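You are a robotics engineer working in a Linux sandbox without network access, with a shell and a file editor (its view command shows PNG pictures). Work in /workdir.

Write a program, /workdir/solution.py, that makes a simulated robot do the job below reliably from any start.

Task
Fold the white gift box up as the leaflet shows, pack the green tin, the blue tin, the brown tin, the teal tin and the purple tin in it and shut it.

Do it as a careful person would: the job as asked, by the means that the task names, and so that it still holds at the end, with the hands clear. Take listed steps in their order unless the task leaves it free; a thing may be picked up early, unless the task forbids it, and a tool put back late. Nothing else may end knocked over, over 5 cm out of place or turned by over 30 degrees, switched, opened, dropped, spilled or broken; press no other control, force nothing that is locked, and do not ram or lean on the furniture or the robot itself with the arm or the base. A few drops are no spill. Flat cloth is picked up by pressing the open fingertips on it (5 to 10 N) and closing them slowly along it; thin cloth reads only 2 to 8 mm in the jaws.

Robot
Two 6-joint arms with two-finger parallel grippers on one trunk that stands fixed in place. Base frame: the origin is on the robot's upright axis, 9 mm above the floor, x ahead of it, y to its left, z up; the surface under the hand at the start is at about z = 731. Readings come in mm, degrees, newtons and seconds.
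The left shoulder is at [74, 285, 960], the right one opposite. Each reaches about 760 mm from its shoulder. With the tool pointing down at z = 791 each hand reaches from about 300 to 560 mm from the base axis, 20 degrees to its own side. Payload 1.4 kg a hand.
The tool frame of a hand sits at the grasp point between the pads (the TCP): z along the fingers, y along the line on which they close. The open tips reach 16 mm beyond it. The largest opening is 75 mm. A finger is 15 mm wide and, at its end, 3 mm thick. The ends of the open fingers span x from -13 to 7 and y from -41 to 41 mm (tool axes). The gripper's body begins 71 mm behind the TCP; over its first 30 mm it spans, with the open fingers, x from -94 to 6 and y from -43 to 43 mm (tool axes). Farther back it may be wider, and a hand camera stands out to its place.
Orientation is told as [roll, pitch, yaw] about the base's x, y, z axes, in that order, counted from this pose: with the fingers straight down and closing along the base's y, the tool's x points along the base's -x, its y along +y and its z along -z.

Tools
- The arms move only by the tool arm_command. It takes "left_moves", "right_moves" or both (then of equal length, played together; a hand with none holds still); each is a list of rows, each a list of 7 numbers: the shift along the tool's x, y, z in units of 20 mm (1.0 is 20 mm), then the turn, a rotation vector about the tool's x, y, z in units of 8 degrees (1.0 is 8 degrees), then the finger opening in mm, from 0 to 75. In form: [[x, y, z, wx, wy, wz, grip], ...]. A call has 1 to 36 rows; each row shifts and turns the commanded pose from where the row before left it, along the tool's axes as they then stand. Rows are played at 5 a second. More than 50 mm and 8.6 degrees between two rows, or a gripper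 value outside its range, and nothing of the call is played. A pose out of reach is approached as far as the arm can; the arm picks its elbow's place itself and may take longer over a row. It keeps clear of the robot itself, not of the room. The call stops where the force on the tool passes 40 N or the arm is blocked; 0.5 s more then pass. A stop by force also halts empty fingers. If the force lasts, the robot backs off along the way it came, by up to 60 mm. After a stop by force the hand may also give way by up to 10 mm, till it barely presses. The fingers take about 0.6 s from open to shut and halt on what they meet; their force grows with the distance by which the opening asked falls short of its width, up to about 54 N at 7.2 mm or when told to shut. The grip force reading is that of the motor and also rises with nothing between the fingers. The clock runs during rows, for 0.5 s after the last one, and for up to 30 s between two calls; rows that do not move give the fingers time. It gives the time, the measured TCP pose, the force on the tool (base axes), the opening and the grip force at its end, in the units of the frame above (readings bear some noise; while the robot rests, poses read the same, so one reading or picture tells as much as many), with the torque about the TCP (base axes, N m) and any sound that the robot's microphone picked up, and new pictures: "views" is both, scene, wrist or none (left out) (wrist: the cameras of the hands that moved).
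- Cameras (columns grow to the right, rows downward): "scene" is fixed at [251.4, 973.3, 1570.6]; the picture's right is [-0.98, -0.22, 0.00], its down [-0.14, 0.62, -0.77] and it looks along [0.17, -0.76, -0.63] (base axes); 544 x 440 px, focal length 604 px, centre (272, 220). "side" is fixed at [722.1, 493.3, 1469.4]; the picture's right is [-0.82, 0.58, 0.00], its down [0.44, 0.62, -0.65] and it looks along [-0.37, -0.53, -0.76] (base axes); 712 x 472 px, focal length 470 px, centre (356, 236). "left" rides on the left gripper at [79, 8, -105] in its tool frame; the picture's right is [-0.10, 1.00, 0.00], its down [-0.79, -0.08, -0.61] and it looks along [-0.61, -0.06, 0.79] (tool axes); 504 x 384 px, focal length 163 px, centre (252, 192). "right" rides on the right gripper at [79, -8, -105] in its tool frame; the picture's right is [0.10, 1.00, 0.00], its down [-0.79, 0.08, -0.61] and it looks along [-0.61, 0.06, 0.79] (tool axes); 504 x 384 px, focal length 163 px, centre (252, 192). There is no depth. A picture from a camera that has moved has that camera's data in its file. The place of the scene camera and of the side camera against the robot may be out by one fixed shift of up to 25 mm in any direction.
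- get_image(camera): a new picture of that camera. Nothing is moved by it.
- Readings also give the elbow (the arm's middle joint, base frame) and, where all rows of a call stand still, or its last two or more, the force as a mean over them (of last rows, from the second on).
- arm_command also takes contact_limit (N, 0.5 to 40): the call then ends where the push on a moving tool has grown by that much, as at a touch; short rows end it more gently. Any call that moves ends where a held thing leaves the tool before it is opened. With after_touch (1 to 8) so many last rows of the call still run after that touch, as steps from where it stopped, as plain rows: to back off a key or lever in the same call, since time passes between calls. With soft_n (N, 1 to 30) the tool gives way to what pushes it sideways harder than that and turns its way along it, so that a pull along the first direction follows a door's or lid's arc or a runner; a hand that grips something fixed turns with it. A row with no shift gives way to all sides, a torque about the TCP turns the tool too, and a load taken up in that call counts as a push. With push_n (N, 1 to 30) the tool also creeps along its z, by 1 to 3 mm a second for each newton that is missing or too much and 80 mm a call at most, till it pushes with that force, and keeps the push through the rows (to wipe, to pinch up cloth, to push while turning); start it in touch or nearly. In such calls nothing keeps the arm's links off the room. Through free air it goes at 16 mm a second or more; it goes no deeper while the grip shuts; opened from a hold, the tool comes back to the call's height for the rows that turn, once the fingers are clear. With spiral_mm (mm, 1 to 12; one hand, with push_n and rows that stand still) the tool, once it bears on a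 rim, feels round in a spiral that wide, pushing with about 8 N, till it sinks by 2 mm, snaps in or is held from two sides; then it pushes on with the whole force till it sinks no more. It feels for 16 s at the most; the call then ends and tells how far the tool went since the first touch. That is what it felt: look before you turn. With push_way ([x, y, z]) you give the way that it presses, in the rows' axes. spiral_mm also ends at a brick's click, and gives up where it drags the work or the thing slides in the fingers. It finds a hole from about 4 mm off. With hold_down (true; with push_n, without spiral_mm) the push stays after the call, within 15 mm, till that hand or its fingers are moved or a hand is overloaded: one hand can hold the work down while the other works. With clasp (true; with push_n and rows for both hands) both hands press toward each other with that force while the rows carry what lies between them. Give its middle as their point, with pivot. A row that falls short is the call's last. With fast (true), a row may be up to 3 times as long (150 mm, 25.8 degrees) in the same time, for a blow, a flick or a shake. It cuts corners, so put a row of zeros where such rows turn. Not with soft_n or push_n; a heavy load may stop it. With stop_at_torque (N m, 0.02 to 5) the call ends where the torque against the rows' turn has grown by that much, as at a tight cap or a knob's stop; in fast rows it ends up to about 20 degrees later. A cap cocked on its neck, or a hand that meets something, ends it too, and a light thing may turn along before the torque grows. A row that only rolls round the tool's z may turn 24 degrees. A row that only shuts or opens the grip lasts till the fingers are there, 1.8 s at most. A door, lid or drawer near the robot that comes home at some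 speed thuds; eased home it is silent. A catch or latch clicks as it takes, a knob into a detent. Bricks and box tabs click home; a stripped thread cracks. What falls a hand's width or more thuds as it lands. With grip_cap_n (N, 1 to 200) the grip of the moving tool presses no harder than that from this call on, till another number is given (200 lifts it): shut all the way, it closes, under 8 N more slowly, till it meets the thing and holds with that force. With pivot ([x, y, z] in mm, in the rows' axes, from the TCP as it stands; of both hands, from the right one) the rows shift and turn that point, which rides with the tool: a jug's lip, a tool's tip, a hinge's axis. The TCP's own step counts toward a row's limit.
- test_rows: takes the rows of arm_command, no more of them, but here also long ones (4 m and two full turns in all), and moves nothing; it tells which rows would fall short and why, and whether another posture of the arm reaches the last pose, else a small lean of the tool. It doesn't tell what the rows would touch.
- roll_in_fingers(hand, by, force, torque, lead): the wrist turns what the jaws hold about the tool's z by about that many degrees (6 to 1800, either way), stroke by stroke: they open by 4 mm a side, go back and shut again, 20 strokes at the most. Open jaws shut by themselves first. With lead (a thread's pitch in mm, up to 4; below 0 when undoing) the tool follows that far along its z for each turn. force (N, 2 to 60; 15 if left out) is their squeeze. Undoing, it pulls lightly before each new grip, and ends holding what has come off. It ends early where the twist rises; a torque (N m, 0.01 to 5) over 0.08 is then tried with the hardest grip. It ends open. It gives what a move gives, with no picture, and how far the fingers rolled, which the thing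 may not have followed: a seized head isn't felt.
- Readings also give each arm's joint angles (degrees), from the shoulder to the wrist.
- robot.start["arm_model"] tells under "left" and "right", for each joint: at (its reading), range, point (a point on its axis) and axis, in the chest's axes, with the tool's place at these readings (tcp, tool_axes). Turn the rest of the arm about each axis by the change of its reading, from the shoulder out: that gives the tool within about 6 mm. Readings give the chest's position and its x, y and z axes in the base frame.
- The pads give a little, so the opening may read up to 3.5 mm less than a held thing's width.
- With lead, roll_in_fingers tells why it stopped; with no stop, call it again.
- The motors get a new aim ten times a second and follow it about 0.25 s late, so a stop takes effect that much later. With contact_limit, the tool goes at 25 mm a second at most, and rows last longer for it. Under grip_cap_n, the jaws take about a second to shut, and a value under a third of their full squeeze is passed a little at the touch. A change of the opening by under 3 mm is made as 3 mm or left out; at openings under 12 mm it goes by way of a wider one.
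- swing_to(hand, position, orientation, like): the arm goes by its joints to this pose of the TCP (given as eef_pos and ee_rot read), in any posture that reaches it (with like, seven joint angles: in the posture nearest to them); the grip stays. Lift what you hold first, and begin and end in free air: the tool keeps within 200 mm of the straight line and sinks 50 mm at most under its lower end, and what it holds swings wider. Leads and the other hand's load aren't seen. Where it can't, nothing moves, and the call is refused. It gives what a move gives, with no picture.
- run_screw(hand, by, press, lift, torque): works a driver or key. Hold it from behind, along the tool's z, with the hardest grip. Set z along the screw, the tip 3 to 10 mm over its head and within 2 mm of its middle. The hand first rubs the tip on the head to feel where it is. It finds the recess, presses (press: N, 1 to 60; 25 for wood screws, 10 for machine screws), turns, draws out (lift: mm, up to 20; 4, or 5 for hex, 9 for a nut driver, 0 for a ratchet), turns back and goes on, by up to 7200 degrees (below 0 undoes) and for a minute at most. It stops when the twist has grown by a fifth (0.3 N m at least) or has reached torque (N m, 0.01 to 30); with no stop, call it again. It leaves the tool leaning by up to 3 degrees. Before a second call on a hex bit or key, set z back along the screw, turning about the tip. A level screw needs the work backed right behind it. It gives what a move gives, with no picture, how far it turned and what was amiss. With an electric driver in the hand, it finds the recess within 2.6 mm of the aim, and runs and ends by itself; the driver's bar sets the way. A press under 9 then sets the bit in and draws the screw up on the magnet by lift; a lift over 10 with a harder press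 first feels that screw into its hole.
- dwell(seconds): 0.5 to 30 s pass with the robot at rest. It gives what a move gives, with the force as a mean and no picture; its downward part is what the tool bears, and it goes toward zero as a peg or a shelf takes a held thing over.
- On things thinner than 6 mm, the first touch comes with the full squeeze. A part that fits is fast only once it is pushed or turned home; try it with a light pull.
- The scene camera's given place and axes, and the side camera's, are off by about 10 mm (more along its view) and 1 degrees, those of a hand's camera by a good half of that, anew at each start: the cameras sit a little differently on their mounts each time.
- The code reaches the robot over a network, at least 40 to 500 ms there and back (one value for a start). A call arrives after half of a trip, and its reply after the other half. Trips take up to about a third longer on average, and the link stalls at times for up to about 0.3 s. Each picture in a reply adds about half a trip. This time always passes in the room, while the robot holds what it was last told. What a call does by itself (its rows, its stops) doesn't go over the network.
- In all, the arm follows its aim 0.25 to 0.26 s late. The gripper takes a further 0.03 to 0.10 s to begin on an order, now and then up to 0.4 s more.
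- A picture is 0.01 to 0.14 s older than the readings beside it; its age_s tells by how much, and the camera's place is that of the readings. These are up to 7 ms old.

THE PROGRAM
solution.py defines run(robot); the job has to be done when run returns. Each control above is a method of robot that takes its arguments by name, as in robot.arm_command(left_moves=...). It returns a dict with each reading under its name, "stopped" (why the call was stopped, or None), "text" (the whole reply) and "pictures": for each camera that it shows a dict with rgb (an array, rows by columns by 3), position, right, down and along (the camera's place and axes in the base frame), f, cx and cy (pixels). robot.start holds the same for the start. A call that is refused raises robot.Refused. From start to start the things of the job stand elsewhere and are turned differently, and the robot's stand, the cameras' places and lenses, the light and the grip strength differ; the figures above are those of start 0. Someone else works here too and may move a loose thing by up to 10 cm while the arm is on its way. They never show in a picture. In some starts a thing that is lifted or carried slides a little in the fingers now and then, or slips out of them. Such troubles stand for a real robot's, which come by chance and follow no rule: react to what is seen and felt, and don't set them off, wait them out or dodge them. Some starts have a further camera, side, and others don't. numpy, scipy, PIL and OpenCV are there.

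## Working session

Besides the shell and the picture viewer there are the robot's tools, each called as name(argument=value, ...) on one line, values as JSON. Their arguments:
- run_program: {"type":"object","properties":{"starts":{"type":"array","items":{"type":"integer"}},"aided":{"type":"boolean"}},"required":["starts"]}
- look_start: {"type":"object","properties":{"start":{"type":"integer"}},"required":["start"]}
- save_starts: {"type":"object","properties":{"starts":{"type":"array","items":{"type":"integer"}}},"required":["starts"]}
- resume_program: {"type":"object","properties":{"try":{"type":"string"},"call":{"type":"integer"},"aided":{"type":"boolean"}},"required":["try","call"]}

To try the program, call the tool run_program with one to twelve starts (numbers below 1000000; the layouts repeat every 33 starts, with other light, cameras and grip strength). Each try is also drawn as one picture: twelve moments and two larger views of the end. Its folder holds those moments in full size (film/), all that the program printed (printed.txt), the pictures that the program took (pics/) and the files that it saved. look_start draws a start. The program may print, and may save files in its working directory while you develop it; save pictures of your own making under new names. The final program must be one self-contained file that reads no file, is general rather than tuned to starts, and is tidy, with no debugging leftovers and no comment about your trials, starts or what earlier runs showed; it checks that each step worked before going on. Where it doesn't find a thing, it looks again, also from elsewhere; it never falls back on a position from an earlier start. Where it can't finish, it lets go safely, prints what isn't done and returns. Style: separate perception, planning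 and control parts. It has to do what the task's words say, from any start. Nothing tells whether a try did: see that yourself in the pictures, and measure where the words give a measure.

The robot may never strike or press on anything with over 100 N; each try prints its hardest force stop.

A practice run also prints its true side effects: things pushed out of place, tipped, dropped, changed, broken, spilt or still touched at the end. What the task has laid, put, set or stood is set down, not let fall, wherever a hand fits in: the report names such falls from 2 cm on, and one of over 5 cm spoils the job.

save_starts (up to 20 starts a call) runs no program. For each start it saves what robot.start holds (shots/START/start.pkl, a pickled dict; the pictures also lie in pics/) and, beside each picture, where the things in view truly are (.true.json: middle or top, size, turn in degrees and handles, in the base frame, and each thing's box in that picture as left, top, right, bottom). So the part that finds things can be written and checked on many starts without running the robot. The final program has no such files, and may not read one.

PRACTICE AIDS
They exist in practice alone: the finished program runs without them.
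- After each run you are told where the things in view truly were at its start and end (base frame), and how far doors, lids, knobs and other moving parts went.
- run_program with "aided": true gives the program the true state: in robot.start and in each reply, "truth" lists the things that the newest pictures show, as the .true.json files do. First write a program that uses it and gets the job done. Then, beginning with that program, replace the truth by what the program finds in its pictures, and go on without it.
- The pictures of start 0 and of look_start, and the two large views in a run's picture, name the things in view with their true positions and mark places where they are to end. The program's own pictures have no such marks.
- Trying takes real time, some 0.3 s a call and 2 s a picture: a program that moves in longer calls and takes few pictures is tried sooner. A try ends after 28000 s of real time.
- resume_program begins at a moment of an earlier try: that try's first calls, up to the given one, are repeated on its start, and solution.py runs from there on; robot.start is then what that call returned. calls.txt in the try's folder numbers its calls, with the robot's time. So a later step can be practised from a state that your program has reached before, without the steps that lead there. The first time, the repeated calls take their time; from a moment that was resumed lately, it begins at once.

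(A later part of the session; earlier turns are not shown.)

run_program(starts=[331,335,341,343,346,349,352,356,360,366], aided=true)

```text
start 331: the program ran to its end; ended at 1842 s after 957 calls; force stops 0; side effects: none; picture: runs/132_start331/film.png
truly, at the start (base frame, mm): white gift box middle [359.0, 98.0, 747.0], turned -25.0 degrees; tin middle [361.0, -276.0, 758.0], turned -158.0 degrees; white gift box inside top [360.0, 100.0, 748.0], turned -25.0 degrees; tin middle [504.0, -196.0, 758.0], turned -7.0 degrees; tin middle [434.0, -183.0, 758.0], turned 6.0 degrees; tin middle [253.0, -122.0, 758.0], turned -104.0 degrees; tin middle [656.0, -226.0, 758.0], turned -135.0 degrees; white gift box left side middle [257.0, 147.0, 747.0], turned to 0.0 degrees (shut 90.0, open 0.0); white gift box left front ear middle [206.0, 38.0, 747.0], turned to -0.0 degrees (shut 90.0, open 0.0); white gift box front wall middle [309.0, -8.0, 747.0], turned to -0.0 degrees (shut 90.0, open 0.0); white gift box wall top middle [298.0, -31.0, 747.0], turned to 0.0 degrees (shut 90.0, open 0.0); white gift box inner wall middle [287.0, -53.0, 747.0], turned to 0.0 degrees (shut 90.0, open 0.0); white gift box left back ear middle [308.0, 253.0, 747.0], turned to 0.0 degrees (shut 90.0, open 0.0); white gift box back wall middle [410.0, 205.0, 747.0], turned to 0.0 degrees (shut 90.0, open 0.0); white gift box right side middle [462.0, 50.0, 747.0], turned to 0.0 degrees (shut 90.0, open 0.0); white gift box right front ear middle [410.0, -59.0, 747.0], turned to 0.0 degrees (shut 90.0, open 0.0)
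truly, at the end (base frame, mm): white gift box middle [412.0, 29.0, 747.0], turned 3.0 degrees; driftwood stick middle [391.0, -461.0, 754.0], turned -91.0 degrees; driftwood stick middle [271.0, -465.0, 754.0], turned -96.0 degrees; driftwood stick middle [449.0, -499.0, 754.0], turned -99.0 degrees; white gift box back wall middle [408.0, 126.0, 768.0], turned to 88.1 degrees (shut 90.0, open 0.0); new spool middle [409.0, 527.0, 765.0], turned -179.0 degrees; driftwood stick middle [510.0, -482.0, 754.0], turned -92.0 degrees; corroded spool middle [526.0, 518.0, 765.0], turned 177.0 degrees; drag knob middle [296.0, 530.0, 755.0], turned -93.0 degrees; white gift box lid middle [412.0, 35.0, 786.0], turned to 93.9 degrees (shut 90.0, open 0.0); stone tree base middle [386.0, -666.0, 875.0], turned -93.0 degrees; white gift box right lid wing middle [499.0, 37.0, 770.0], turned to 91.3 degrees (shut 90.0, open 0.0); white gift box left lid wing middle [326.0, 29.0, 770.0], turned to 93.4 degrees (shut 90.0, open 0.0); leaflet middle [690.0, 124.0, 878.0], turned -93.0 degrees; white gift box right side middle [504.0, 33.0, 768.0], turned to 89.4 degrees (shut 90.0, open 0.0); white gift box wall top middle [416.0, -65.0, 790.0], turned to 81.7 degrees (shut 90.0, open 0.0)
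truly, parts that move: white gift box left side turns from 90 (shut) to 0 (open) degrees: 0 at the start, 0 to 137 on the way, 89.4 at the end; white gift box left front ear turns from 90 (shut) to 0 (open) degrees: -0 at the start, -5.5 to 140.6 on the way, 89.5 at the end; white gift box front wall turns from 90 (shut) to 0 (open) degrees: -0 at the start, -0.2 to 90.7 on the way, 89.4 at the end; white gift box wall top turns from 90 (shut) to 0 (open) degrees: 0 at the start, 0 to 122.6 on the way, 81.7 at the end; white gift box inner wall turns from 90 (shut) to 0 (open) degrees: 0 at the start, 0 to 109.3 on the way, 97.3 at the end; white gift box left back ear turns from 90 (shut) to 0 (open) degrees: 0 at the start, -5.5 to 138.2 on the way, 89.4 at the end; white gift box back wall turns from 90 (shut) to 0 (open) degrees: 0 at the start, 0 to 90.6 on the way, 88.1 at the end; white gift box right side turns from 90 (shut) to 0 (open) degrees: 0 at the start, 0 to 138.6 on the way, 89.4 at the end
                                                                                                                                                                                                                                                                                                                                                                                                                                                                                                                                                                                                                                                                                                                                                                                                                                                                                                                                                                                                                                                                                                                                                                                                                                                                                                                                                                                                                               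                                                                                                                                                                                                                                                                                                                                                                                                                                                                                                                                                                                                                                                                                                                                                                                                                                                                                                                                                                                                                                                                                                                                                                   .

start 335: the program ran to its end; ended at 1759 s after 951 calls; force stops 0; side effects: none; picture: runs/132_start335/film.png
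truly, at the start (base frame, mm): white gift box middle [378.0, 47.0, 736.0], turned -2.0 degrees; tin middle [264.0, -175.0, 748.0], turned 125.0 degrees; white gift box inside top [378.0, 49.0, 738.0], turned -2.0 degrees; tin middle [385.0, -234.0, 748.0], turned 14.0 degrees; tin middle [685.0, -129.0, 748.0], turned 140.0 degrees; tin middle [490.0, -208.0, 748.0], turned -169.0 degrees; tin middle [610.0, -216.0, 748.0], turned -102.0 degrees; white gift box left side middle [265.0, 51.0, 736.0], turned to 0.0 degrees (shut 90.0, open 0.0); white gift box left front ear middle [262.0, -69.0, 736.0], turned to 0.0 degrees (shut 90.0, open 0.0); white gift box left back ear middle [269.0, 169.0, 736.0], turned to 0.0 degrees (shut 90.0, open 0.0); white gift box front wall middle [375.0, -71.0, 736.0], turned to -0.0 degrees (shut 90.0, open 0.0); white gift box wall top middle [374.0, -96.0, 736.0], turned to 0.0 degrees (shut 90.0, open 0.0); white gift box back wall middle [382.0, 166.0, 736.0], turned to -0.0 degrees (shut 90.0, open 0.0); driftwood stick middle [289.0, -392.0, 743.0], turned -97.0 degrees; white gift box inner wall middle [373.0, -120.0, 736.0], turned to 0.0 degrees (shut 90.0, open 0.0); driftwood stick middle [347.0, -411.0, 743.0], turned -96.0 degrees
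truly, at the end (base frame, mm): driftwood stick middle [289.0, -392.0, 743.0], turned -97.0 degrees; driftwood stick middle [347.0, -411.0, 743.0], turned -96.0 degrees; driftwood stick middle [409.0, -389.0, 743.0], turned -92.0 degrees; driftwood stick middle [467.0, -428.0, 743.0], turned -100.0 degrees; new spool middle [426.0, 596.0, 755.0], turned 176.0 degrees; drag knob middle [326.0, 603.0, 744.0], turned -94.0 degrees; driftwood stick middle [528.0, -412.0, 743.0], turned -93.0 degrees; stone tree base middle [401.0, -594.0, 864.0], turned -94.0 degrees; corroded spool middle [556.0, 588.0, 755.0], turned 176.0 degrees; white gift box back wall middle [390.0, 130.0, 758.0], turned to 87.9 degrees (shut 90.0, open 0.0); white gift box wall top middle [398.0, -60.0, 780.0], turned to 82.0 degrees (shut 90.0, open 0.0); white gift box front wall middle [398.0, -64.0, 758.0], turned to 89.4 degrees (shut 90.0, open 0.0); white gift box inner wall middle [398.0, -57.0, 759.0], turned to 97.0 degrees (shut 90.0, open 0.0); leaflet middle [673.0, 189.0, 867.0], turned -90.0 degrees; white gift box lid middle [394.0, 40.0, 776.0], turned to 94.1 degrees (shut 90.0, open 0.0); leaflet middle [664.0, -611.0, 867.0], turned -94.0 degrees
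truly, parts that move: white gift box left side turns from 90 (shut) to 0 (open) degrees: 0 at the start, 0 to 139.9 on the way, 89.4 at the end; white gift box left front ear turns from 90 (shut) to 0 (open) degrees: 0 at the start, -11.7 to 143 on the way, 89.5 at the end; white gift box left back ear turns from 90 (shut) to 0 (open) degrees: 0 at the start, -11.7 to 135.7 on the way, 89.4 at the end; white gift box front wall turns from 90 (shut) to 0 (open) degrees: -0 at the start, -0 to 90.7 on the way, 89.4 at the end; white gift box wall top turns from 90 (shut) to 0 (open) degrees: 0 at the start, 0 to 123.3 on the way, 82 at the end; white gift box back wall turns from 90 (shut) to 0 (open) degrees: -0 at the start, -0 to 90.6 on the way, 87.9 at the end; white gift box inner wall turns from 90 (shut) to 0 (open) degrees: 0 at the start, -0.8 to 110 on the way, 97 at the end; white gift box lid turns from 90 (shut) to 0 (open) degrees: 0 at the start, -1.5 to 94.2 on the way, 94.1 at the end
                                                                                                                                                                                                                                                                                                                                                                                                                                                                                                                                                                                                                                                                                                                                                                                                                                                                                                                                                                                                                                                                                                                                                                                                                                                                                                                                                                                                                                      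                                                                                                                                                                                                                                                                                                                                                                                                                                                                                                                                                                                                                                                                                                                                                                                                                                                                                                                                                                                                                                                                                                                                                            .

start 341: the program ran to its end; ended at 2248 s after 1174 calls; force stops 1, the hardest at 40 N; side effects: none; picture: runs/132_start341/film.png
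truly, at the start (base frame, mm): white gift box middle [278.0, 198.0, 745.0], turned 47.0 degrees; tin middle [305.0, -89.0, 756.0], turned -174.0 degrees; white gift box inside top [277.0, 199.0, 746.0], turned 47.0 degrees; tin middle [494.0, -30.0, 756.0], turned 133.0 degrees; tin middle [715.0, 22.0, 756.0], turned -4.0 degrees; tin middle [669.0, 128.0, 756.0], turned -41.0 degrees; tin middle [566.0, 89.0, 756.0], turned 160.0 degrees; white gift box front wall middle [365.0, 118.0, 745.0], turned to -0.0 degrees (shut 90.0, open 0.0); white gift box left side middle [201.0, 115.0, 745.0], turned to 0.0 degrees (shut 90.0, open 0.0); white gift box wall top middle [383.0, 101.0, 745.0], turned to 0.0 degrees (shut 90.0, open 0.0); white gift box right side middle [354.0, 281.0, 745.0], turned to 0.0 degrees (shut 90.0, open 0.0); white gift box left front ear middle [290.0, 33.0, 745.0], turned to 0.0 degrees (shut 90.0, open 0.0); white gift box inner wall middle [401.0, 85.0, 745.0], turned to 0.0 degrees (shut 90.0, open 0.0); white gift box back wall middle [191.0, 278.0, 745.0], turned to -0.0 degrees (shut 90.0, open 0.0); white gift box right front ear middle [443.0, 200.0, 745.0], turned to -0.0 degrees (shut 90.0, open 0.0); white gift box left back ear middle [115.0, 194.0, 745.0], turned to 0.0 degrees (shut 90.0, open 0.0)
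truly, at the end (base frame, mm): white gift box inside top [403.0, 12.0, 746.0], turned 1.0 degrees; leaflet middle [527.0, 378.0, 876.0], turned -56.0 degrees; driftwood stick middle [477.0, -256.0, 752.0], turned -63.0 degrees; driftwood stick middle [536.0, -239.0, 752.0], turned -62.0 degrees; garage door panel middle [594.0, 651.0, 979.0], turned to -0.0 degrees (shut 0.0, open 88.0); white gift box wall top middle [405.0, -83.0, 788.0], turned to 81.5 degrees (shut 90.0, open 0.0); white gift box front wall middle [405.0, -87.0, 766.0], turned to 89.4 degrees (shut 90.0, open 0.0); white gift box inner wall middle [405.0, -79.0, 767.0], turned to 97.5 degrees (shut 90.0, open 0.0); white gift box lid flap middle [404.0, -75.0, 764.0], turned to 84.8 degrees (shut 90.0, open 0.0); white gift box back wall middle [401.0, 108.0, 766.0], turned to 87.2 degrees (shut 90.0, open 0.0); driftwood stick middle [585.0, -179.0, 752.0], turned -62.0 degrees; corroded spool middle [154.0, 708.0, 763.0], turned -150.0 degrees; stone tree base middle [682.0, -362.0, 873.0], turned -60.0 degrees; new spool middle [42.0, 642.0, 763.0], turned -150.0 degrees; driftwood stick middle [645.0, -187.0, 752.0], turned -66.0 degrees; white gift box left side middle [311.0, 8.0, 766.0], turned to 89.5 degrees (shut 90.0, open 0.0)
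truly, parts that move: white gift box front wall turns from 90 (shut) to 0 (open) degrees: -0 at the start, -0 to 90.7 on the way, 89.4 at the end; white gift box left side turns from 90 (shut) to 0 (open) degrees: 0 at the start, 0 to 140 on the way, 89.5 at the end; white gift box wall top turns from 90 (shut) to 0 (open) degrees: 0 at the start, 0 to 111.4 on the way, 81.5 at the end; white gift box right side turns from 90 (shut) to 0 (open) degrees: 0 at the start, 0 to 137.9 on the way, 89.5 at the end; white gift box left front ear turns from 90 (shut) to 0 (open) degrees: 0 at the start, -11.9 to 138.3 on the way, 89.5 at the end; white gift box inner wall turns from 90 (shut) to 0 (open) degrees: 0 at the start, 0 to 107 on the way, 97.5 at the end; white gift box back wall turns from 90 (shut) to 0 (open) degrees: -0 at the start, -1.6 to 90.6 on the way, 87.2 at the end; white gift box right front ear turns from 90 (shut) to 0 (open) degrees: -0 at the start, -1.2 to 138.4 on the way, 89.9 at the end
                                                                                                                                                                                                                                                                                                                                                                                                                                                                                                                                                                                                                                                                                                                                                                                                                                                                                                                                                                                                                                                                                                                                                                                                                                                                                                                                                                                                                            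                                                                                                                                                                                                                                                                                                                                                                                                                                                                                                                                                                                                                                                                                                                                                                                                                                                                                                                                                                                                                                                                                                                                                                      .

start 343: the program ran to its end; ended at 2088 s after 1088 calls; force stops 0; side effects: none; picture: runs/132_start343/film.png
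truly, at the start (base frame, mm): white gift box middle [396.0, 85.0, 739.0], turned 10.0 degrees; tin middle [497.0, -228.0, 750.0], turned 92.0 degrees; white gift box inside top [396.0, 87.0, 740.0], turned 10.0 degrees; tin middle [368.0, -167.0, 750.0], turned 95.0 degrees; tin middle [617.0, -100.0, 750.0], turned 101.0 degrees; tin middle [593.0, -221.0, 750.0], turned 12.0 degrees; tin middle [479.0, -140.0, 750.0], turned -96.0 degrees; white gift box left side middle [285.0, 66.0, 739.0], turned to 0.0 degrees (shut 90.0, open 0.0); white gift box left back ear middle [265.0, 182.0, 739.0], turned to 0.0 degrees (shut 90.0, open 0.0); white gift box back wall middle [376.0, 202.0, 739.0], turned to -0.0 degrees (shut 90.0, open 0.0); white gift box left front ear middle [305.0, -52.0, 739.0], turned to 0.0 degrees (shut 90.0, open 0.0); white gift box front wall middle [416.0, -31.0, 739.0], turned to -0.0 degrees (shut 90.0, open 0.0); driftwood stick middle [253.0, -344.0, 746.0], turned -105.0 degrees; driftwood stick middle [373.0, -360.0, 746.0], turned -100.0 degrees; driftwood stick middle [309.0, -372.0, 746.0], turned -104.0 degrees; white gift box wall top middle [421.0, -56.0, 739.0], turned to 0.0 degrees (shut 90.0, open 0.0)
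truly, at the end (base frame, mm): white gift box middle [410.0, 16.0, 739.0], turned 0.0 degrees; white gift box inside top [410.0, 18.0, 740.0], turned 0.0 degrees; driftwood stick middle [309.0, -372.0, 746.0], turned -104.0 degrees; driftwood stick middle [373.0, -360.0, 746.0], turned -100.0 degrees; driftwood stick middle [253.0, -344.0, 746.0], turned -105.0 degrees; driftwood stick middle [424.0, -407.0, 746.0], turned -108.0 degrees; driftwood stick middle [487.0, -401.0, 746.0], turned -101.0 degrees; stone tree base middle [334.0, -562.0, 867.0], turned -102.0 degrees; white gift box wall top middle [409.0, -77.0, 782.0], turned to 82.1 degrees (shut 90.0, open 0.0); white gift box front wall middle [409.0, -81.0, 760.0], turned to 89.4 degrees (shut 90.0, open 0.0); white gift box inner wall middle [409.0, -74.0, 762.0], turned to 96.8 degrees (shut 90.0, open 0.0); leaflet middle [591.0, -618.0, 870.0], turned -102.0 degrees; white gift box back wall middle [411.0, 114.0, 760.0], turned to 87.5 degrees (shut 90.0, open 0.0); new spool middle [539.0, 612.0, 757.0], turned 168.0 degrees; driftwood stick middle [349.0, -724.0, 746.0], turned -97.0 degrees
truly, parts that move: white gift box left side turns from 90 (shut) to 0 (open) degrees: 0 at the start, -0.2 to 136 on the way, 89.5 at the end; white gift box left back ear turns from 90 (shut) to 0 (open) degrees: 0 at the start, -3.4 to 131.9 on the way, 89.4 at the end; white gift box back wall turns from 90 (shut) to 0 (open) degrees: -0 at the start, -0.4 to 90.6 on the way, 87.5 at the end; white gift box left front ear turns from 90 (shut) to 0 (open) degrees: 0 at the start, -3.5 to 137.1 on the way, 89.7 at the end; white gift box front wall turns from 90 (shut) to 0 (open) degrees: -0 at the start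, -0 to 90.8 on the way, 89.4 at the end; white gift box wall top turns from 90 (shut) to 0 (open) degrees: 0 at the start, -0.1 to 113.2 on the way, 82.1 at the end; white gift box lid turns from 90 (shut) to 0 (open) degrees: 0 at the start, -0.1 to 94.5 on the way, 94.5 at the end; white gift box left lid wing turns from 90 (shut) to 0 (open) degrees: 0 at the start, -0.7 to 154.8 on the way, 92.2 at the end
                                                                                                                                                                                                                                                                                                                                                                                                                                                                                                                                                                                                                                                                                                                                                                                                                                                                                                                                                                                                                                                                                                                                                                                                                                                                                                                                                                                                                                                                                                                                                                                                                                                                                                                                                                                                                                                                                                                                                                                                                                                                 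                                                                                                                                                                                                                                                                                                                                                                                                                                                                                                                                 .

start 346: the program ran to its end; ended at 2207 s after 1142 calls; force stops 0; side effects: none; picture: runs/132_start346/film.png
truly, at the start (base frame, mm): white gift box middle [502.0, -14.0, 750.0], turned 19.0 degrees; tin middle [344.0, -284.0, 761.0], turned 140.0 degrees; white gift box inside top [502.0, -13.0, 751.0], turned 19.0 degrees; tin middle [357.0, -184.0, 761.0], turned 140.0 degrees; tin middle [595.0, -254.0, 761.0], turned -98.0 degrees; tin middle [759.0, -301.0, 761.0], turned -60.0 degrees; tin middle [759.0, -171.0, 761.0], turned -73.0 degrees; white gift box left back ear middle [358.0, 61.0, 750.0], turned to 0.0 degrees (shut 90.0, open 0.0); white gift box left lid wing middle [329.0, 175.0, 750.0], turned to 0.0 degrees (shut 90.0, open 0.0); white gift box left side middle [395.0, -50.0, 750.0], turned to 0.0 degrees (shut 90.0, open 0.0); driftwood stick middle [367.0, -451.0, 757.0], turned -99.0 degrees; white gift box left front ear middle [433.0, -164.0, 750.0], turned to -0.0 degrees (shut 90.0, open 0.0); white gift box back wall middle [465.0, 98.0, 750.0], turned to -0.0 degrees (shut 90.0, open 0.0); white gift box lid middle [429.0, 205.0, 750.0], turned to 0.0 degrees (shut 90.0, open 0.0); driftwood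 stick middle [425.0, -473.0, 757.0], turned -98.0 degrees; driftwood stick middle [487.0, -454.0, 757.0], turned -94.0 degrees
truly, at the end (base frame, mm): driftwood stick middle [367.0, -451.0, 757.0], turned -99.0 degrees; driftwood stick middle [425.0, -473.0, 757.0], turned -98.0 degrees; driftwood stick middle [487.0, -454.0, 757.0], turned -94.0 degrees; drag knob middle [449.0, 541.0, 758.0], turned -96.0 degrees; driftwood stick middle [543.0, -496.0, 757.0], turned -102.0 degrees; white gift box wall top middle [406.0, -83.0, 793.0], turned to 86.5 degrees (shut 90.0, open 0.0); new spool middle [549.0, 530.0, 768.0], turned 174.0 degrees; white gift box front wall middle [406.0, -86.0, 771.0], turned to 89.3 degrees (shut 90.0, open 0.0); stone tree base middle [470.0, -659.0, 878.0], turned -96.0 degrees; driftwood stick middle [605.0, -482.0, 757.0], turned -95.0 degrees; white gift box back wall middle [405.0, 108.0, 771.0], turned to 88.0 degrees (shut 90.0, open 0.0); white gift box inner wall middle [406.0, -79.0, 772.0], turned to 92.5 degrees (shut 90.0, open 0.0)
truly, parts that move: white gift box left back ear turns from 90 (shut) to 0 (open) degrees: 0 at the start, -8.6 to 139.3 on the way, 89.4 at the end; white gift box left lid wing turns from 90 (shut) to 0 (open) degrees: 0 at the start, -1.6 to 154.4 on the way, 91.9 at the end; white gift box left side turns from 90 (shut) to 0 (open) degrees: 0 at the start, 0 to 138.5 on the way, 89.4 at the end; white gift box left front ear turns from 90 (shut) to 0 (open) degrees: -0 at the start, -8.6 to 136.3 on the way, 89.5 at the end; white gift box back wall turns from 90 (shut) to 0 (open) degrees: -0 at the start, -0 to 90.6 on the way, 88 at the end; white gift box lid turns from 90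 (shut) to 0 (open) degrees: 0 at the start, -1.6 to 94.1 on the way, 94.1 at the end; white gift box right lid wing turns from 90 (shut) to 0 (open) degrees: 0 at the start, 0 to 157.4 on the way, 93.9 at the end; white gift box lid flap turns from 90 (shut) to 0 (open) degrees: 0 at the start, -14.5 to 133.8 on the way, 85.7 at the end
                                                                                                                                                                                                                                                                                                                                                                                                                                                                                                                                                                                                                                                                                                                                                                                                                                                                                                                                                                                                                                                                                                                                                                                                                                                                                                                                                                                                                                                                                                                                                                                                                                                                                                                                                                                                                                                                                                                                                                                                                                                                                                                                            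                                                                                                                                                                                                                                                                                                                                                                                                                                                      .

start 349: the program ran to its end; ended at 2042 s after 1061 calls; force stops 0; side effects: none; picture: runs/132_start349/film.png
truly, at the start (base frame, mm): white gift box middle [509.0, -41.0, 750.0], turned 22.0 degrees; tin middle [351.0, -211.0, 761.0], turned -85.0 degrees; white gift box inside top [509.0, -39.0, 751.0], turned 22.0 degrees; tin middle [477.0, -361.0, 761.0], turned -11.0 degrees; tin middle [459.0, -263.0, 761.0], turned -31.0 degrees; tin middle [617.0, -304.0, 761.0], turned 158.0 degrees; tin middle [708.0, -220.0, 761.0], turned 79.0 degrees; white gift box left back ear middle [360.0, 25.0, 750.0], turned to 0.0 degrees (shut 90.0, open 0.0); white gift box left side middle [404.0, -84.0, 750.0], turned to 0.0 degrees (shut 90.0, open 0.0); white gift box left lid wing middle [325.0, 137.0, 750.0], turned to 0.0 degrees (shut 90.0, open 0.0); white gift box back wall middle [465.0, 69.0, 750.0], turned to -0.0 degrees (shut 90.0, open 0.0); driftwood stick middle [346.0, -506.0, 757.0], turned -102.0 degrees; white gift box left front ear middle [450.0, -195.0, 750.0], turned to 0.0 degrees (shut 90.0, open 0.0); white gift box lid middle [422.0, 173.0, 750.0], turned to 0.0 degrees (shut 90.0, open 0.0); driftwood stick middle [402.0, -530.0, 757.0], turned -101.0 degrees; driftwood stick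 middle [466.0, -515.0, 757.0], turned -97.0 degrees
truly, at the end (base frame, mm): driftwood stick middle [346.0, -506.0, 757.0], turned -102.0 degrees; driftwood stick middle [402.0, -530.0, 757.0], turned -101.0 degrees; driftwood stick middle [466.0, -515.0, 757.0], turned -97.0 degrees; drag knob middle [482.0, 480.0, 758.0], turned -99.0 degrees; white gift box back wall middle [408.0, 94.0, 771.0], turned to 87.5 degrees (shut 90.0, open 0.0); white gift box wall top middle [412.0, -97.0, 793.0], turned to 80.7 degrees (shut 90.0, open 0.0); driftwood stick middle [519.0, -559.0, 757.0], turned -105.0 degrees; white gift box front wall middle [412.0, -100.0, 771.0], turned to 89.4 degrees (shut 90.0, open 0.0); white gift box inner wall middle [412.0, -93.0, 773.0], turned to 98.2 degrees (shut 90.0, open 0.0); new spool middle [581.0, 464.0, 768.0], turned 171.0 degrees; driftwood stick middle [581.0, -549.0, 757.0], turned -98.0 degrees; white gift box lid middle [410.0, 3.0, 789.0], turned to 94.5 degrees (shut 90.0, open 0.0); white gift box left lid wing middle [324.0, -1.0, 773.0], turned to 92.5 degrees (shut 90.0, open 0.0); white gift box left side middle [318.0, -5.0, 771.0], turned to 89.5 degrees (shut 90.0, open 0.0); stone tree base middle [437.0, -718.0, 878.0], turned -99.0 degrees; white gift box right lid wing middle [496.0, 3.0, 773.0], turned to 92.2 degrees (shut 90.0, open 0.0)
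truly, parts that move: white gift box left back ear turns from 90 (shut) to 0 (open) degrees: 0 at the start, -7.1 to 139 on the way, 89.4 at the end; white gift box left side turns from 90 (shut) to 0 (open) degrees: 0 at the start, 0 to 137.8 on the way, 89.5 at the end; white gift box left lid wing turns from 90 (shut) to 0 (open) degrees: 0 at the start, 0 to 155.5 on the way, 92.5 at the end; white gift box back wall turns from 90 (shut) to 0 (open) degrees: -0 at the start, -0 to 90.6 on the way, 87.5 at the end; white gift box left front ear turns from 90 (shut) to 0 (open) degrees: 0 at the start, -7.1 to 131.3 on the way, 89.5 at the end; white gift box lid turns from 90 (shut) to 0 (open) degrees: 0 at the start, -1.5 to 94.5 on the way, 94.5 at the end; white gift box right lid wing turns from 90 (shut) to 0 (open) degrees: 0 at the start, 0 to 155.3 on the way, 92.2 at the end; white gift box lid flap turns from 90 (shut) to 0 (open) degrees: 0 at the start, -13.3 to 132.7 on the way, 85.2 at the end
                                                                                                                                                                                                                                                                                                                                                                                                                                                                                                                                                                                                                                                                                                                                                                                                                                                                                                                                                                                                                                                                                                                                                                                                                                                                                                                                                                                                                           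                                                                                                                                                                                                                                                                                                                                                                                                                                                                                                                                                                                                                                                                                                                                                                                                                                                                                                                                                                                                                                                                                                                                                                       .

start 352: the program ran to its end; ended at 830 s after 440 calls; force stops 0; side effects: none; picture: runs/132_start352/film.png
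truly, at the start (base frame, mm): white gift box middle [322.0, 139.0, 737.0], turned 1.0 degrees; tin middle [240.0, -118.0, 749.0], turned -93.0 degrees; white gift box inside top [322.0, 141.0, 739.0], turned 1.0 degrees; tin middle [351.0, -114.0, 749.0], turned -90.0 degrees; tin middle [485.0, -83.0, 749.0], turned -74.0 degrees; tin middle [601.0, -118.0, 749.0], turned 95.0 degrees; tin middle [555.0, 6.0, 749.0], turned 65.0 degrees; white gift box right side middle [436.0, 140.0, 737.0], turned to 0.0 degrees (shut 90.0, open 0.0); white gift box back wall middle [321.0, 257.0, 737.0], turned to -0.0 degrees (shut 90.0, open 0.0); white gift box right back ear middle [434.0, 258.0, 737.0], turned to 0.0 degrees (shut 90.0, open 0.0); white gift box front wall middle [324.0, 21.0, 737.0], turned to -0.0 degrees (shut 90.0, open 0.0); white gift box right front ear middle [437.0, 20.0, 737.0], turned to 0.0 degrees (shut 90.0, open 0.0); white gift box left side middle [209.0, 138.0, 737.0], turned to 0.0 degrees (shut 90.0, open 0.0); white gift box wall top middle [324.0, -4.0, 737.0], turned to 0.0 degrees (shut 90.0, open 0.0); white gift box inner wall middle [324.0, -29.0, 737.0], turned to 0.0 degrees (shut 90.0, open 0.0); white gift box left back ear middle [208.0, 255.0, 737.0], turned to 0.0 degrees (shut 90.0, open 0.0)
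truly, at the end (base frame, mm): white gift box middle [380.0, 30.0, 737.0], turned 3.0 degrees; tin middle [240.0, -118.0, 749.0], turned -93.0 degrees; white gift box inside top [380.0, 31.0, 739.0], turned 3.0 degrees; tin middle [306.0, -191.0, 749.0], turned -90.0 degrees; tin middle [540.0, -152.0, 749.0], turned -74.0 degrees; tin middle [601.0, -118.0, 749.0], turned 95.0 degrees; tin middle [555.0, 6.0, 749.0], turned 65.0 degrees; driftwood stick middle [338.0, -321.0, 744.0], turned -88.0 degrees; driftwood stick middle [399.0, -331.0, 744.0], turned -87.0 degrees; white gift box lid flap middle [363.0, 369.0, 737.0], turned to 0.1 degrees (shut 90.0, open 0.0); driftwood stick middle [457.0, -300.0, 744.0], turned -83.0 degrees; new spool middle [325.0, 677.0, 756.0], turned -175.0 degrees; corroded spool middle [454.0, 688.0, 756.0], turned -175.0 degrees; stone tree base middle [480.0, -504.0, 865.0], turned -85.0 degrees; driftwood stick middle [519.0, -330.0, 744.0], turned -91.0 degrees; white gift box lid middle [369.0, 261.0, 738.0], turned to -1.7 degrees (shut 90.0, open 0.0)
truly, parts that move: white gift box right side turns from 90 (shut) to 0 (open) degrees: 0 at the start, 0 to 136.6 on the way, 65.4 at the end; white gift box back wall turns from 90 (shut) to 0 (open) degrees: -0 at the start, -0 to 15.8 on the way, 1.4 at the end; white gift box right back ear turns from 90 (shut) to 0 (open) degrees: 0 at the start, -4.6 to 0.1 on the way, -1.4 at the end; white gift box front wall turns from 90 (shut) to 0 (open) degrees: -0 at the start, -0 to 2.4 on the way, 0.1 at the end; white gift box right front ear turns from 90 (shut) to 0 (open) degrees: 0 at the start, -4.7 to 0.2 on the way, -1 at the end; white gift box left side turns from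 90 (shut) to 0 (open) degrees: 0 at the start, 0 to 139.1 on the way, 82.7 at the end; white gift box wall top turns from 90 (shut) to 0 (open) degrees: 0 at the start, -0.1 to 0 on the way, -0.1 at the end; white gift box inner wall turns from 90 (shut) to 0 (open) degrees: 0 at the start, 0 to 0.1 on the way, 0 at the end
                                                                                                                                                                                                                                                                                                                                                                                                                                                                                                                                                                                                                                                                                                                                                                                                                                                                                                                                                                                                                                                                                                                                                                                                                                                                                                                                                                                                                                                                                                                                                                                                                                                                                                                                                                                                                                                                                                                                                                                                                                                                                                                                                         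                                                                                                                                                                                                                                                                                                                                                                                                                                         .

start 356: the program ran to its end; ended at 1797 s after 1000 calls; force stops 0; side effects: none; picture: runs/132_start356/film.png
truly, at the start (base frame, mm): white gift box middle [373.0, 61.0, 743.0], turned 10.0 degrees; tin middle [285.0, -208.0, 755.0], turned 159.0 degrees; white gift box inside top [373.0, 63.0, 745.0], turned 10.0 degrees; tin middle [234.0, -116.0, 755.0], turned -103.0 degrees; tin middle [514.0, -149.0, 755.0], turned -46.0 degrees; tin middle [666.0, -208.0, 755.0], turned 101.0 degrees; tin middle [622.0, -65.0, 755.0], turned -108.0 degrees; white gift box lid flap middle [315.0, 396.0, 743.0], turned to 0.0 degrees (shut 90.0, open 0.0); corroded spool middle [387.0, 641.0, 762.0], turned -169.0 degrees; new spool middle [260.0, 616.0, 762.0], turned -169.0 degrees; white gift box left front ear middle [282.0, -76.0, 743.0], turned to 0.0 degrees (shut 90.0, open 0.0); white gift box right lid wing middle [435.0, 310.0, 743.0], turned to 0.0 degrees (shut 90.0, open 0.0); white gift box lid middle [334.0, 289.0, 743.0], turned to 0.0 degrees (shut 90.0, open 0.0); white gift box inner wall middle [402.0, -104.0, 743.0], turned to 0.0 degrees (shut 90.0, open 0.0); white gift box wall top middle [398.0, -80.0, 743.0], turned to 0.0 degrees (shut 90.0, open 0.0); white gift box front wall middle [393.0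, -55.0, 743.0], turned to -0.0 degrees (shut 90.0, open 0.0)
truly, at the end (base frame, mm): white gift box inside top [400.0, 25.0, 745.0], turned 2.0 degrees; driftwood stick middle [375.0, -375.0, 750.0], turned -82.0 degrees; driftwood stick middle [436.0, -379.0, 750.0], turned -81.0 degrees; driftwood stick middle [491.0, -343.0, 750.0], turned -77.0 degrees; new spool middle [260.0, 616.0, 762.0], turned -169.0 degrees; corroded spool middle [387.0, 641.0, 762.0], turned -169.0 degrees; driftwood stick middle [556.0, -366.0, 750.0], turned -85.0 degrees; drag knob middle [162.0, 597.0, 751.0], turned -79.0 degrees; stone tree base middle [534.0, -543.0, 872.0], turned -79.0 degrees; leaflet middle [626.0, 257.0, 875.0], turned -73.0 degrees; white gift box back wall middle [397.0, 120.0, 765.0], turned to 87.6 degrees (shut 90.0, open 0.0); white gift box wall top middle [403.0, -71.0, 787.0], turned to 84.2 degrees (shut 90.0, open 0.0); driftwood stick middle [611.0, -335.0, 750.0], turned -78.0 degrees; white gift box front wall middle [403.0, -74.0, 765.0], turned to 89.3 degrees (shut 90.0, open 0.0); white gift box inner wall middle [403.0, -67.0, 766.0], turned to 94.8 degrees (shut 90.0, open 0.0); white gift box lid middle [400.0, 30.0, 783.0], turned to 94.4 degrees (shut 90.0, open 0.0)
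truly, parts that move: white gift box lid flap turns from 90 (shut) to 0 (open) degrees: 0 at the start, -12.7 to 133.6 on the way, 85.3 at the end; white gift box left front ear turns from 90 (shut) to 0 (open) degrees: 0 at the start, -5.8 to 140.3 on the way, 89.5 at the end; white gift box right lid wing turns from 90 (shut) to 0 (open) degrees: 0 at the start, -0.1 to 150.1 on the way, 89 at the end; white gift box lid turns from 90 (shut) to 0 (open) degrees: 0 at the start, -1.6 to 94.4 on the way, 94.4 at the end; white gift box inner wall turns from 90 (shut) to 0 (open) degrees: 0 at the start, 0 to 108.6 on the way, 94.8 at the end; white gift box wall top turns from 90 (shut) to 0 (open) degrees: 0 at the start, 0 to 116.8 on the way, 84.2 at the end; white gift box front wall turns from 90 (shut) to 0 (open) degrees: -0 at the start, -0.4 to 90.7 on the way, 89.3 at the end; white gift box left lid wing turns from 90 (shut) to 0 (open) degrees: 0 at the start, 0 to 154.6 on the way, 91.8 at the end
                                                                                                                                                                                                                                                                                                                                                                                                                                                                                                                                                                                                                                                                                                                                                                                                                                                                                                                                                                                                                                                                                                                                                                                                                                                                                                                                                                                                                            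                                                                                                                                                                                                                                                                                                                                                                                                                                                                                                                                                                                                                                                                                                                                                                                                                                                                                                                                                                                                                                                                                                                                                                      .

start 360: the program ran to its end; ended at 1971 s after 994 calls; force stops 0; side effects: none; picture: runs/132_start360/film.png
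truly, at the start (base frame, mm): white gift box middle [332.0, 172.0, 744.0], turned 26.0 degrees; tin middle [424.0, -148.0, 756.0], turned -151.0 degrees; white gift box inside top [331.0, 173.0, 746.0], turned 26.0 degrees; tin middle [326.0, -238.0, 756.0], turned -39.0 degrees; tin middle [678.0, 99.0, 756.0], turned -35.0 degrees; tin middle [572.0, -30.0, 756.0], turned 106.0 degrees; tin middle [700.0, 0.0, 756.0], turned -158.0 degrees; white gift box left side middle [230.0, 122.0, 744.0], turned to 0.0 degrees (shut 90.0, open 0.0); white gift box front wall middle [384.0, 66.0, 744.0], turned to -0.0 degrees (shut 90.0, open 0.0); white gift box left front ear middle [283.0, 14.0, 744.0], turned to 0.0 degrees (shut 90.0, open 0.0); white gift box wall top middle [395.0, 43.0, 744.0], turned to 0.0 degrees (shut 90.0, open 0.0); white gift box inner wall middle [405.0, 21.0, 744.0], turned to 0.0 degrees (shut 90.0, open 0.0); white gift box back wall middle [280.0, 278.0, 744.0], turned to -0.0 degrees (shut 90.0, open 0.0); white gift box right side middle [433.0, 222.0, 744.0], turned to 0.0 degrees (shut 90.0, open 0.0); white gift box left back ear middle [179.0, 228.0, 744.0], turned to 0.0 degrees (shut 90.0, open 0.0); white gift box right front ear middle [486.0, 113.0, 744.0], turned to -0.0 degrees (shut 90.0, open 0.0)
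truly, at the end (base frame, mm): driftwood stick middle [419.0, -310.0, 752.0], turned -79.0 degrees; driftwood stick middle [480.0, -310.0, 751.0], turned -78.0 degrees; leaflet middle [623.0, 361.0, 876.0], turned -79.0 degrees; driftwood stick middle [533.0, -272.0, 751.0], turned -74.0 degrees; new spool middle [250.0, 673.0, 763.0], turned -166.0 degrees; white gift box back wall middle [397.0, 128.0, 766.0], turned to 87.8 degrees (shut 90.0, open 0.0); stone tree base middle [587.0, -469.0, 873.0], turned -76.0 degrees; corroded spool middle [376.0, 705.0, 763.0], turned -166.0 degrees; driftwood stick middle [599.0, -291.0, 752.0], turned -82.0 degrees; drag knob middle [153.0, 649.0, 752.0], turned -76.0 degrees; white gift box wall top middle [403.0, -63.0, 788.0], turned to 87.9 degrees (shut 90.0, open 0.0); white gift box front wall middle [403.0, -66.0, 766.0], turned to 89.3 degrees (shut 90.0, open 0.0); white gift box inner wall middle [403.0, -59.0, 767.0], turned to 91.1 degrees (shut 90.0, open 0.0); white gift box lid middle [400.0, 38.0, 784.0], turned to 94.2 degrees (shut 90.0, open 0.0); driftwood stick middle [652.0, -257.0, 751.0], turned -75.0 degrees; white gift box left lid wing middle [314.0, 33.0, 768.0], turned to 92.6 degrees (shut 90.0, open 0.0)
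truly, parts that move: white gift box left side turns from 90 (shut) to 0 (open) degrees: 0 at the start, 0 to 134.9 on the way, 89.4 at the end; white gift box front wall turns from 90 (shut) to 0 (open) degrees: -0 at the start, -0 to 90.7 on the way, 89.3 at the end; white gift box left front ear turns from 90 (shut) to 0 (open) degrees: 0 at the start, -1.4 to 140 on the way, 89.5 at the end; white gift box wall top turns from 90 (shut) to 0 (open) degrees: 0 at the start, 0 to 114.5 on the way, 87.9 at the end; white gift box inner wall turns from 90 (shut) to 0 (open) degrees: 0 at the start, 0 to 104.3 on the way, 91.1 at the end; white gift box back wall turns from 90 (shut) to 0 (open) degrees: -0 at the start, -0.6 to 90.6 on the way, 87.8 at the end; white gift box right side turns from 90 (shut) to 0 (open) degrees: 0 at the start, 0 to 136.7 on the way, 89.4 at the end; white gift box left back ear turns from 90 (shut) to 0 (open) degrees: 0 at the start, -1.4 to 135.8 on the way, 89.4 at the end
                                                                                                                                                                                                                                                                                                                                                                                                                                                                                                                                                                                                                                                                                                                                                                                                                                                                                                                                                                                                                                                                                                                                                                                                                                                                                                                                                                                                                              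                                                                                                                                                                                                                                                                                                                                                                                                                                                                                                                                                                                                                                                                                                                                                                                                                                                                                                                                                                                                                                                                                                                                                                    .

start 366: the program ran to its end; ended at 2331 s after 1246 calls; force stops 0; side effects: none; picture: runs/132_start366/film.png
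truly, at the start (base frame, mm): white gift box middle [254.0, 113.0, 746.0], turned 38.0 degrees; tin middle [441.0, -297.0, 758.0], turned 128.0 degrees; white gift box inside top [253.0, 115.0, 748.0], turned 38.0 degrees; tin middle [475.0, -26.0, 758.0], turned -108.0 degrees; tin middle [657.0, 33.0, 758.0], turned 108.0 degrees; tin middle [412.0, -196.0, 758.0], turned 58.0 degrees; tin middle [626.0, -59.0, 758.0], turned 35.0 degrees; white gift box right side middle [343.0, 183.0, 746.0], turned to 0.0 degrees (shut 90.0, open 0.0); white gift box front wall middle [327.0, 20.0, 746.0], turned to -0.0 degrees (shut 90.0, open 0.0); white gift box right front ear middle [417.0, 88.0, 746.0], turned to -0.0 degrees (shut 90.0, open 0.0); white gift box wall top middle [342.0, 1.0, 746.0], turned to -0.0 degrees (shut 90.0, open 0.0); white gift box back wall middle [181.0, 206.0, 746.0], turned to -0.0 degrees (shut 90.0, open 0.0); white gift box inner wall middle [357.0, -19.0, 746.0], turned to 0.0 degrees (shut 90.0, open 0.0); white gift box right back ear middle [271.0, 275.0, 746.0], turned to 0.0 degrees (shut 90.0, open 0.0); white gift box left front ear middle [239.0, -51.0, 746.0], turned to -0.0 degrees (shut 90.0, open 0.0); white gift box left side middle [165.0, 44.0, 746.0], turned to 0.0 degrees (shut 90.0, open 0.0)
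truly, at the end (base frame, mm): white gift box inside top [406.0, 8.0, 748.0], turned 3.0 degrees; leaflet middle [524.0, 334.0, 878.0], turned -55.0 degrees; garage door panel middle [601.0, 572.0, 981.0], turned to -0.0 degrees (shut 0.0, open 88.0); driftwood stick middle [545.0, -340.0, 754.0], turned -59.0 degrees; corroded spool middle [158.0, 599.0, 765.0], turned -146.0 degrees; white gift box wall top middle [412.0, -87.0, 790.0], turned to 84.2 degrees (shut 90.0, open 0.0); driftwood stick middle [603.0, -320.0, 753.0], turned -58.0 degrees; white gift box front wall middle [412.0, -90.0, 768.0], turned to 89.3 degrees (shut 90.0, open 0.0); white gift box inner wall middle [412.0, -83.0, 769.0], turned to 94.8 degrees (shut 90.0, open 0.0); new spool middle [51.0, 526.0, 765.0], turned -146.0 degrees; white gift box back wall middle [401.0, 104.0, 768.0], turned to 87.5 degrees (shut 90.0, open 0.0); driftwood stick middle [639.0, -265.0, 753.0], turned -54.0 degrees; white gift box left side middle [315.0, 1.0, 768.0], turned to 89.5 degrees (shut 90.0, open 0.0)
truly, parts that move: white gift box right side turns from 90 (shut) to 0 (open) degrees: 0 at the start, 0 to 137.3 on the way, 89.5 at the end; white gift box front wall turns from 90 (shut) to 0 (open) degrees: -0 at the start, -0 to 90.7 on the way, 89.3 at the end; white gift box right front ear turns from 90 (shut) to 0 (open) degrees: -0 at the start, -6 to 140.2 on the way, 89.5 at the end; white gift box wall top turns from 90 (shut) to 0 (open) degrees: -0 at the start, -0 to 121.7 on the way, 84.2 at the end; white gift box back wall turns from 90 (shut) to 0 (open) degrees: -0 at the start, -0.7 to 90.6 on the way, 87.5 at the end; white gift box inner wall turns from 90 (shut) to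 0 (open) degrees: 0 at the start, 0 to 109 on the way, 94.8 at the end; white gift box right back ear turns from 90 (shut) to 0 (open) degrees: 0 at the start, -6 to 138.6 on the way, 89.4 at the end; white gift box left front ear turns from 90 (shut) to 0 (open) degrees: -0 at the start, -12.6 to 140.9 on the way, 89.5 at the end
                                                                                                                                                                                                                                                                                                                                                                                                                                                                                                                                                                                                                                                                                                                                                                                                                                                                                                                                                                                                                                                                                                                                                                                                                                                                                                                                                                                                                                                                                                                                                                                                                                                                                                                                                                                                                                                                                                                                                                                                                                                                                                                                                  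                                                                                                                                                                                                                                                                                                                                                                                                                                                .
```

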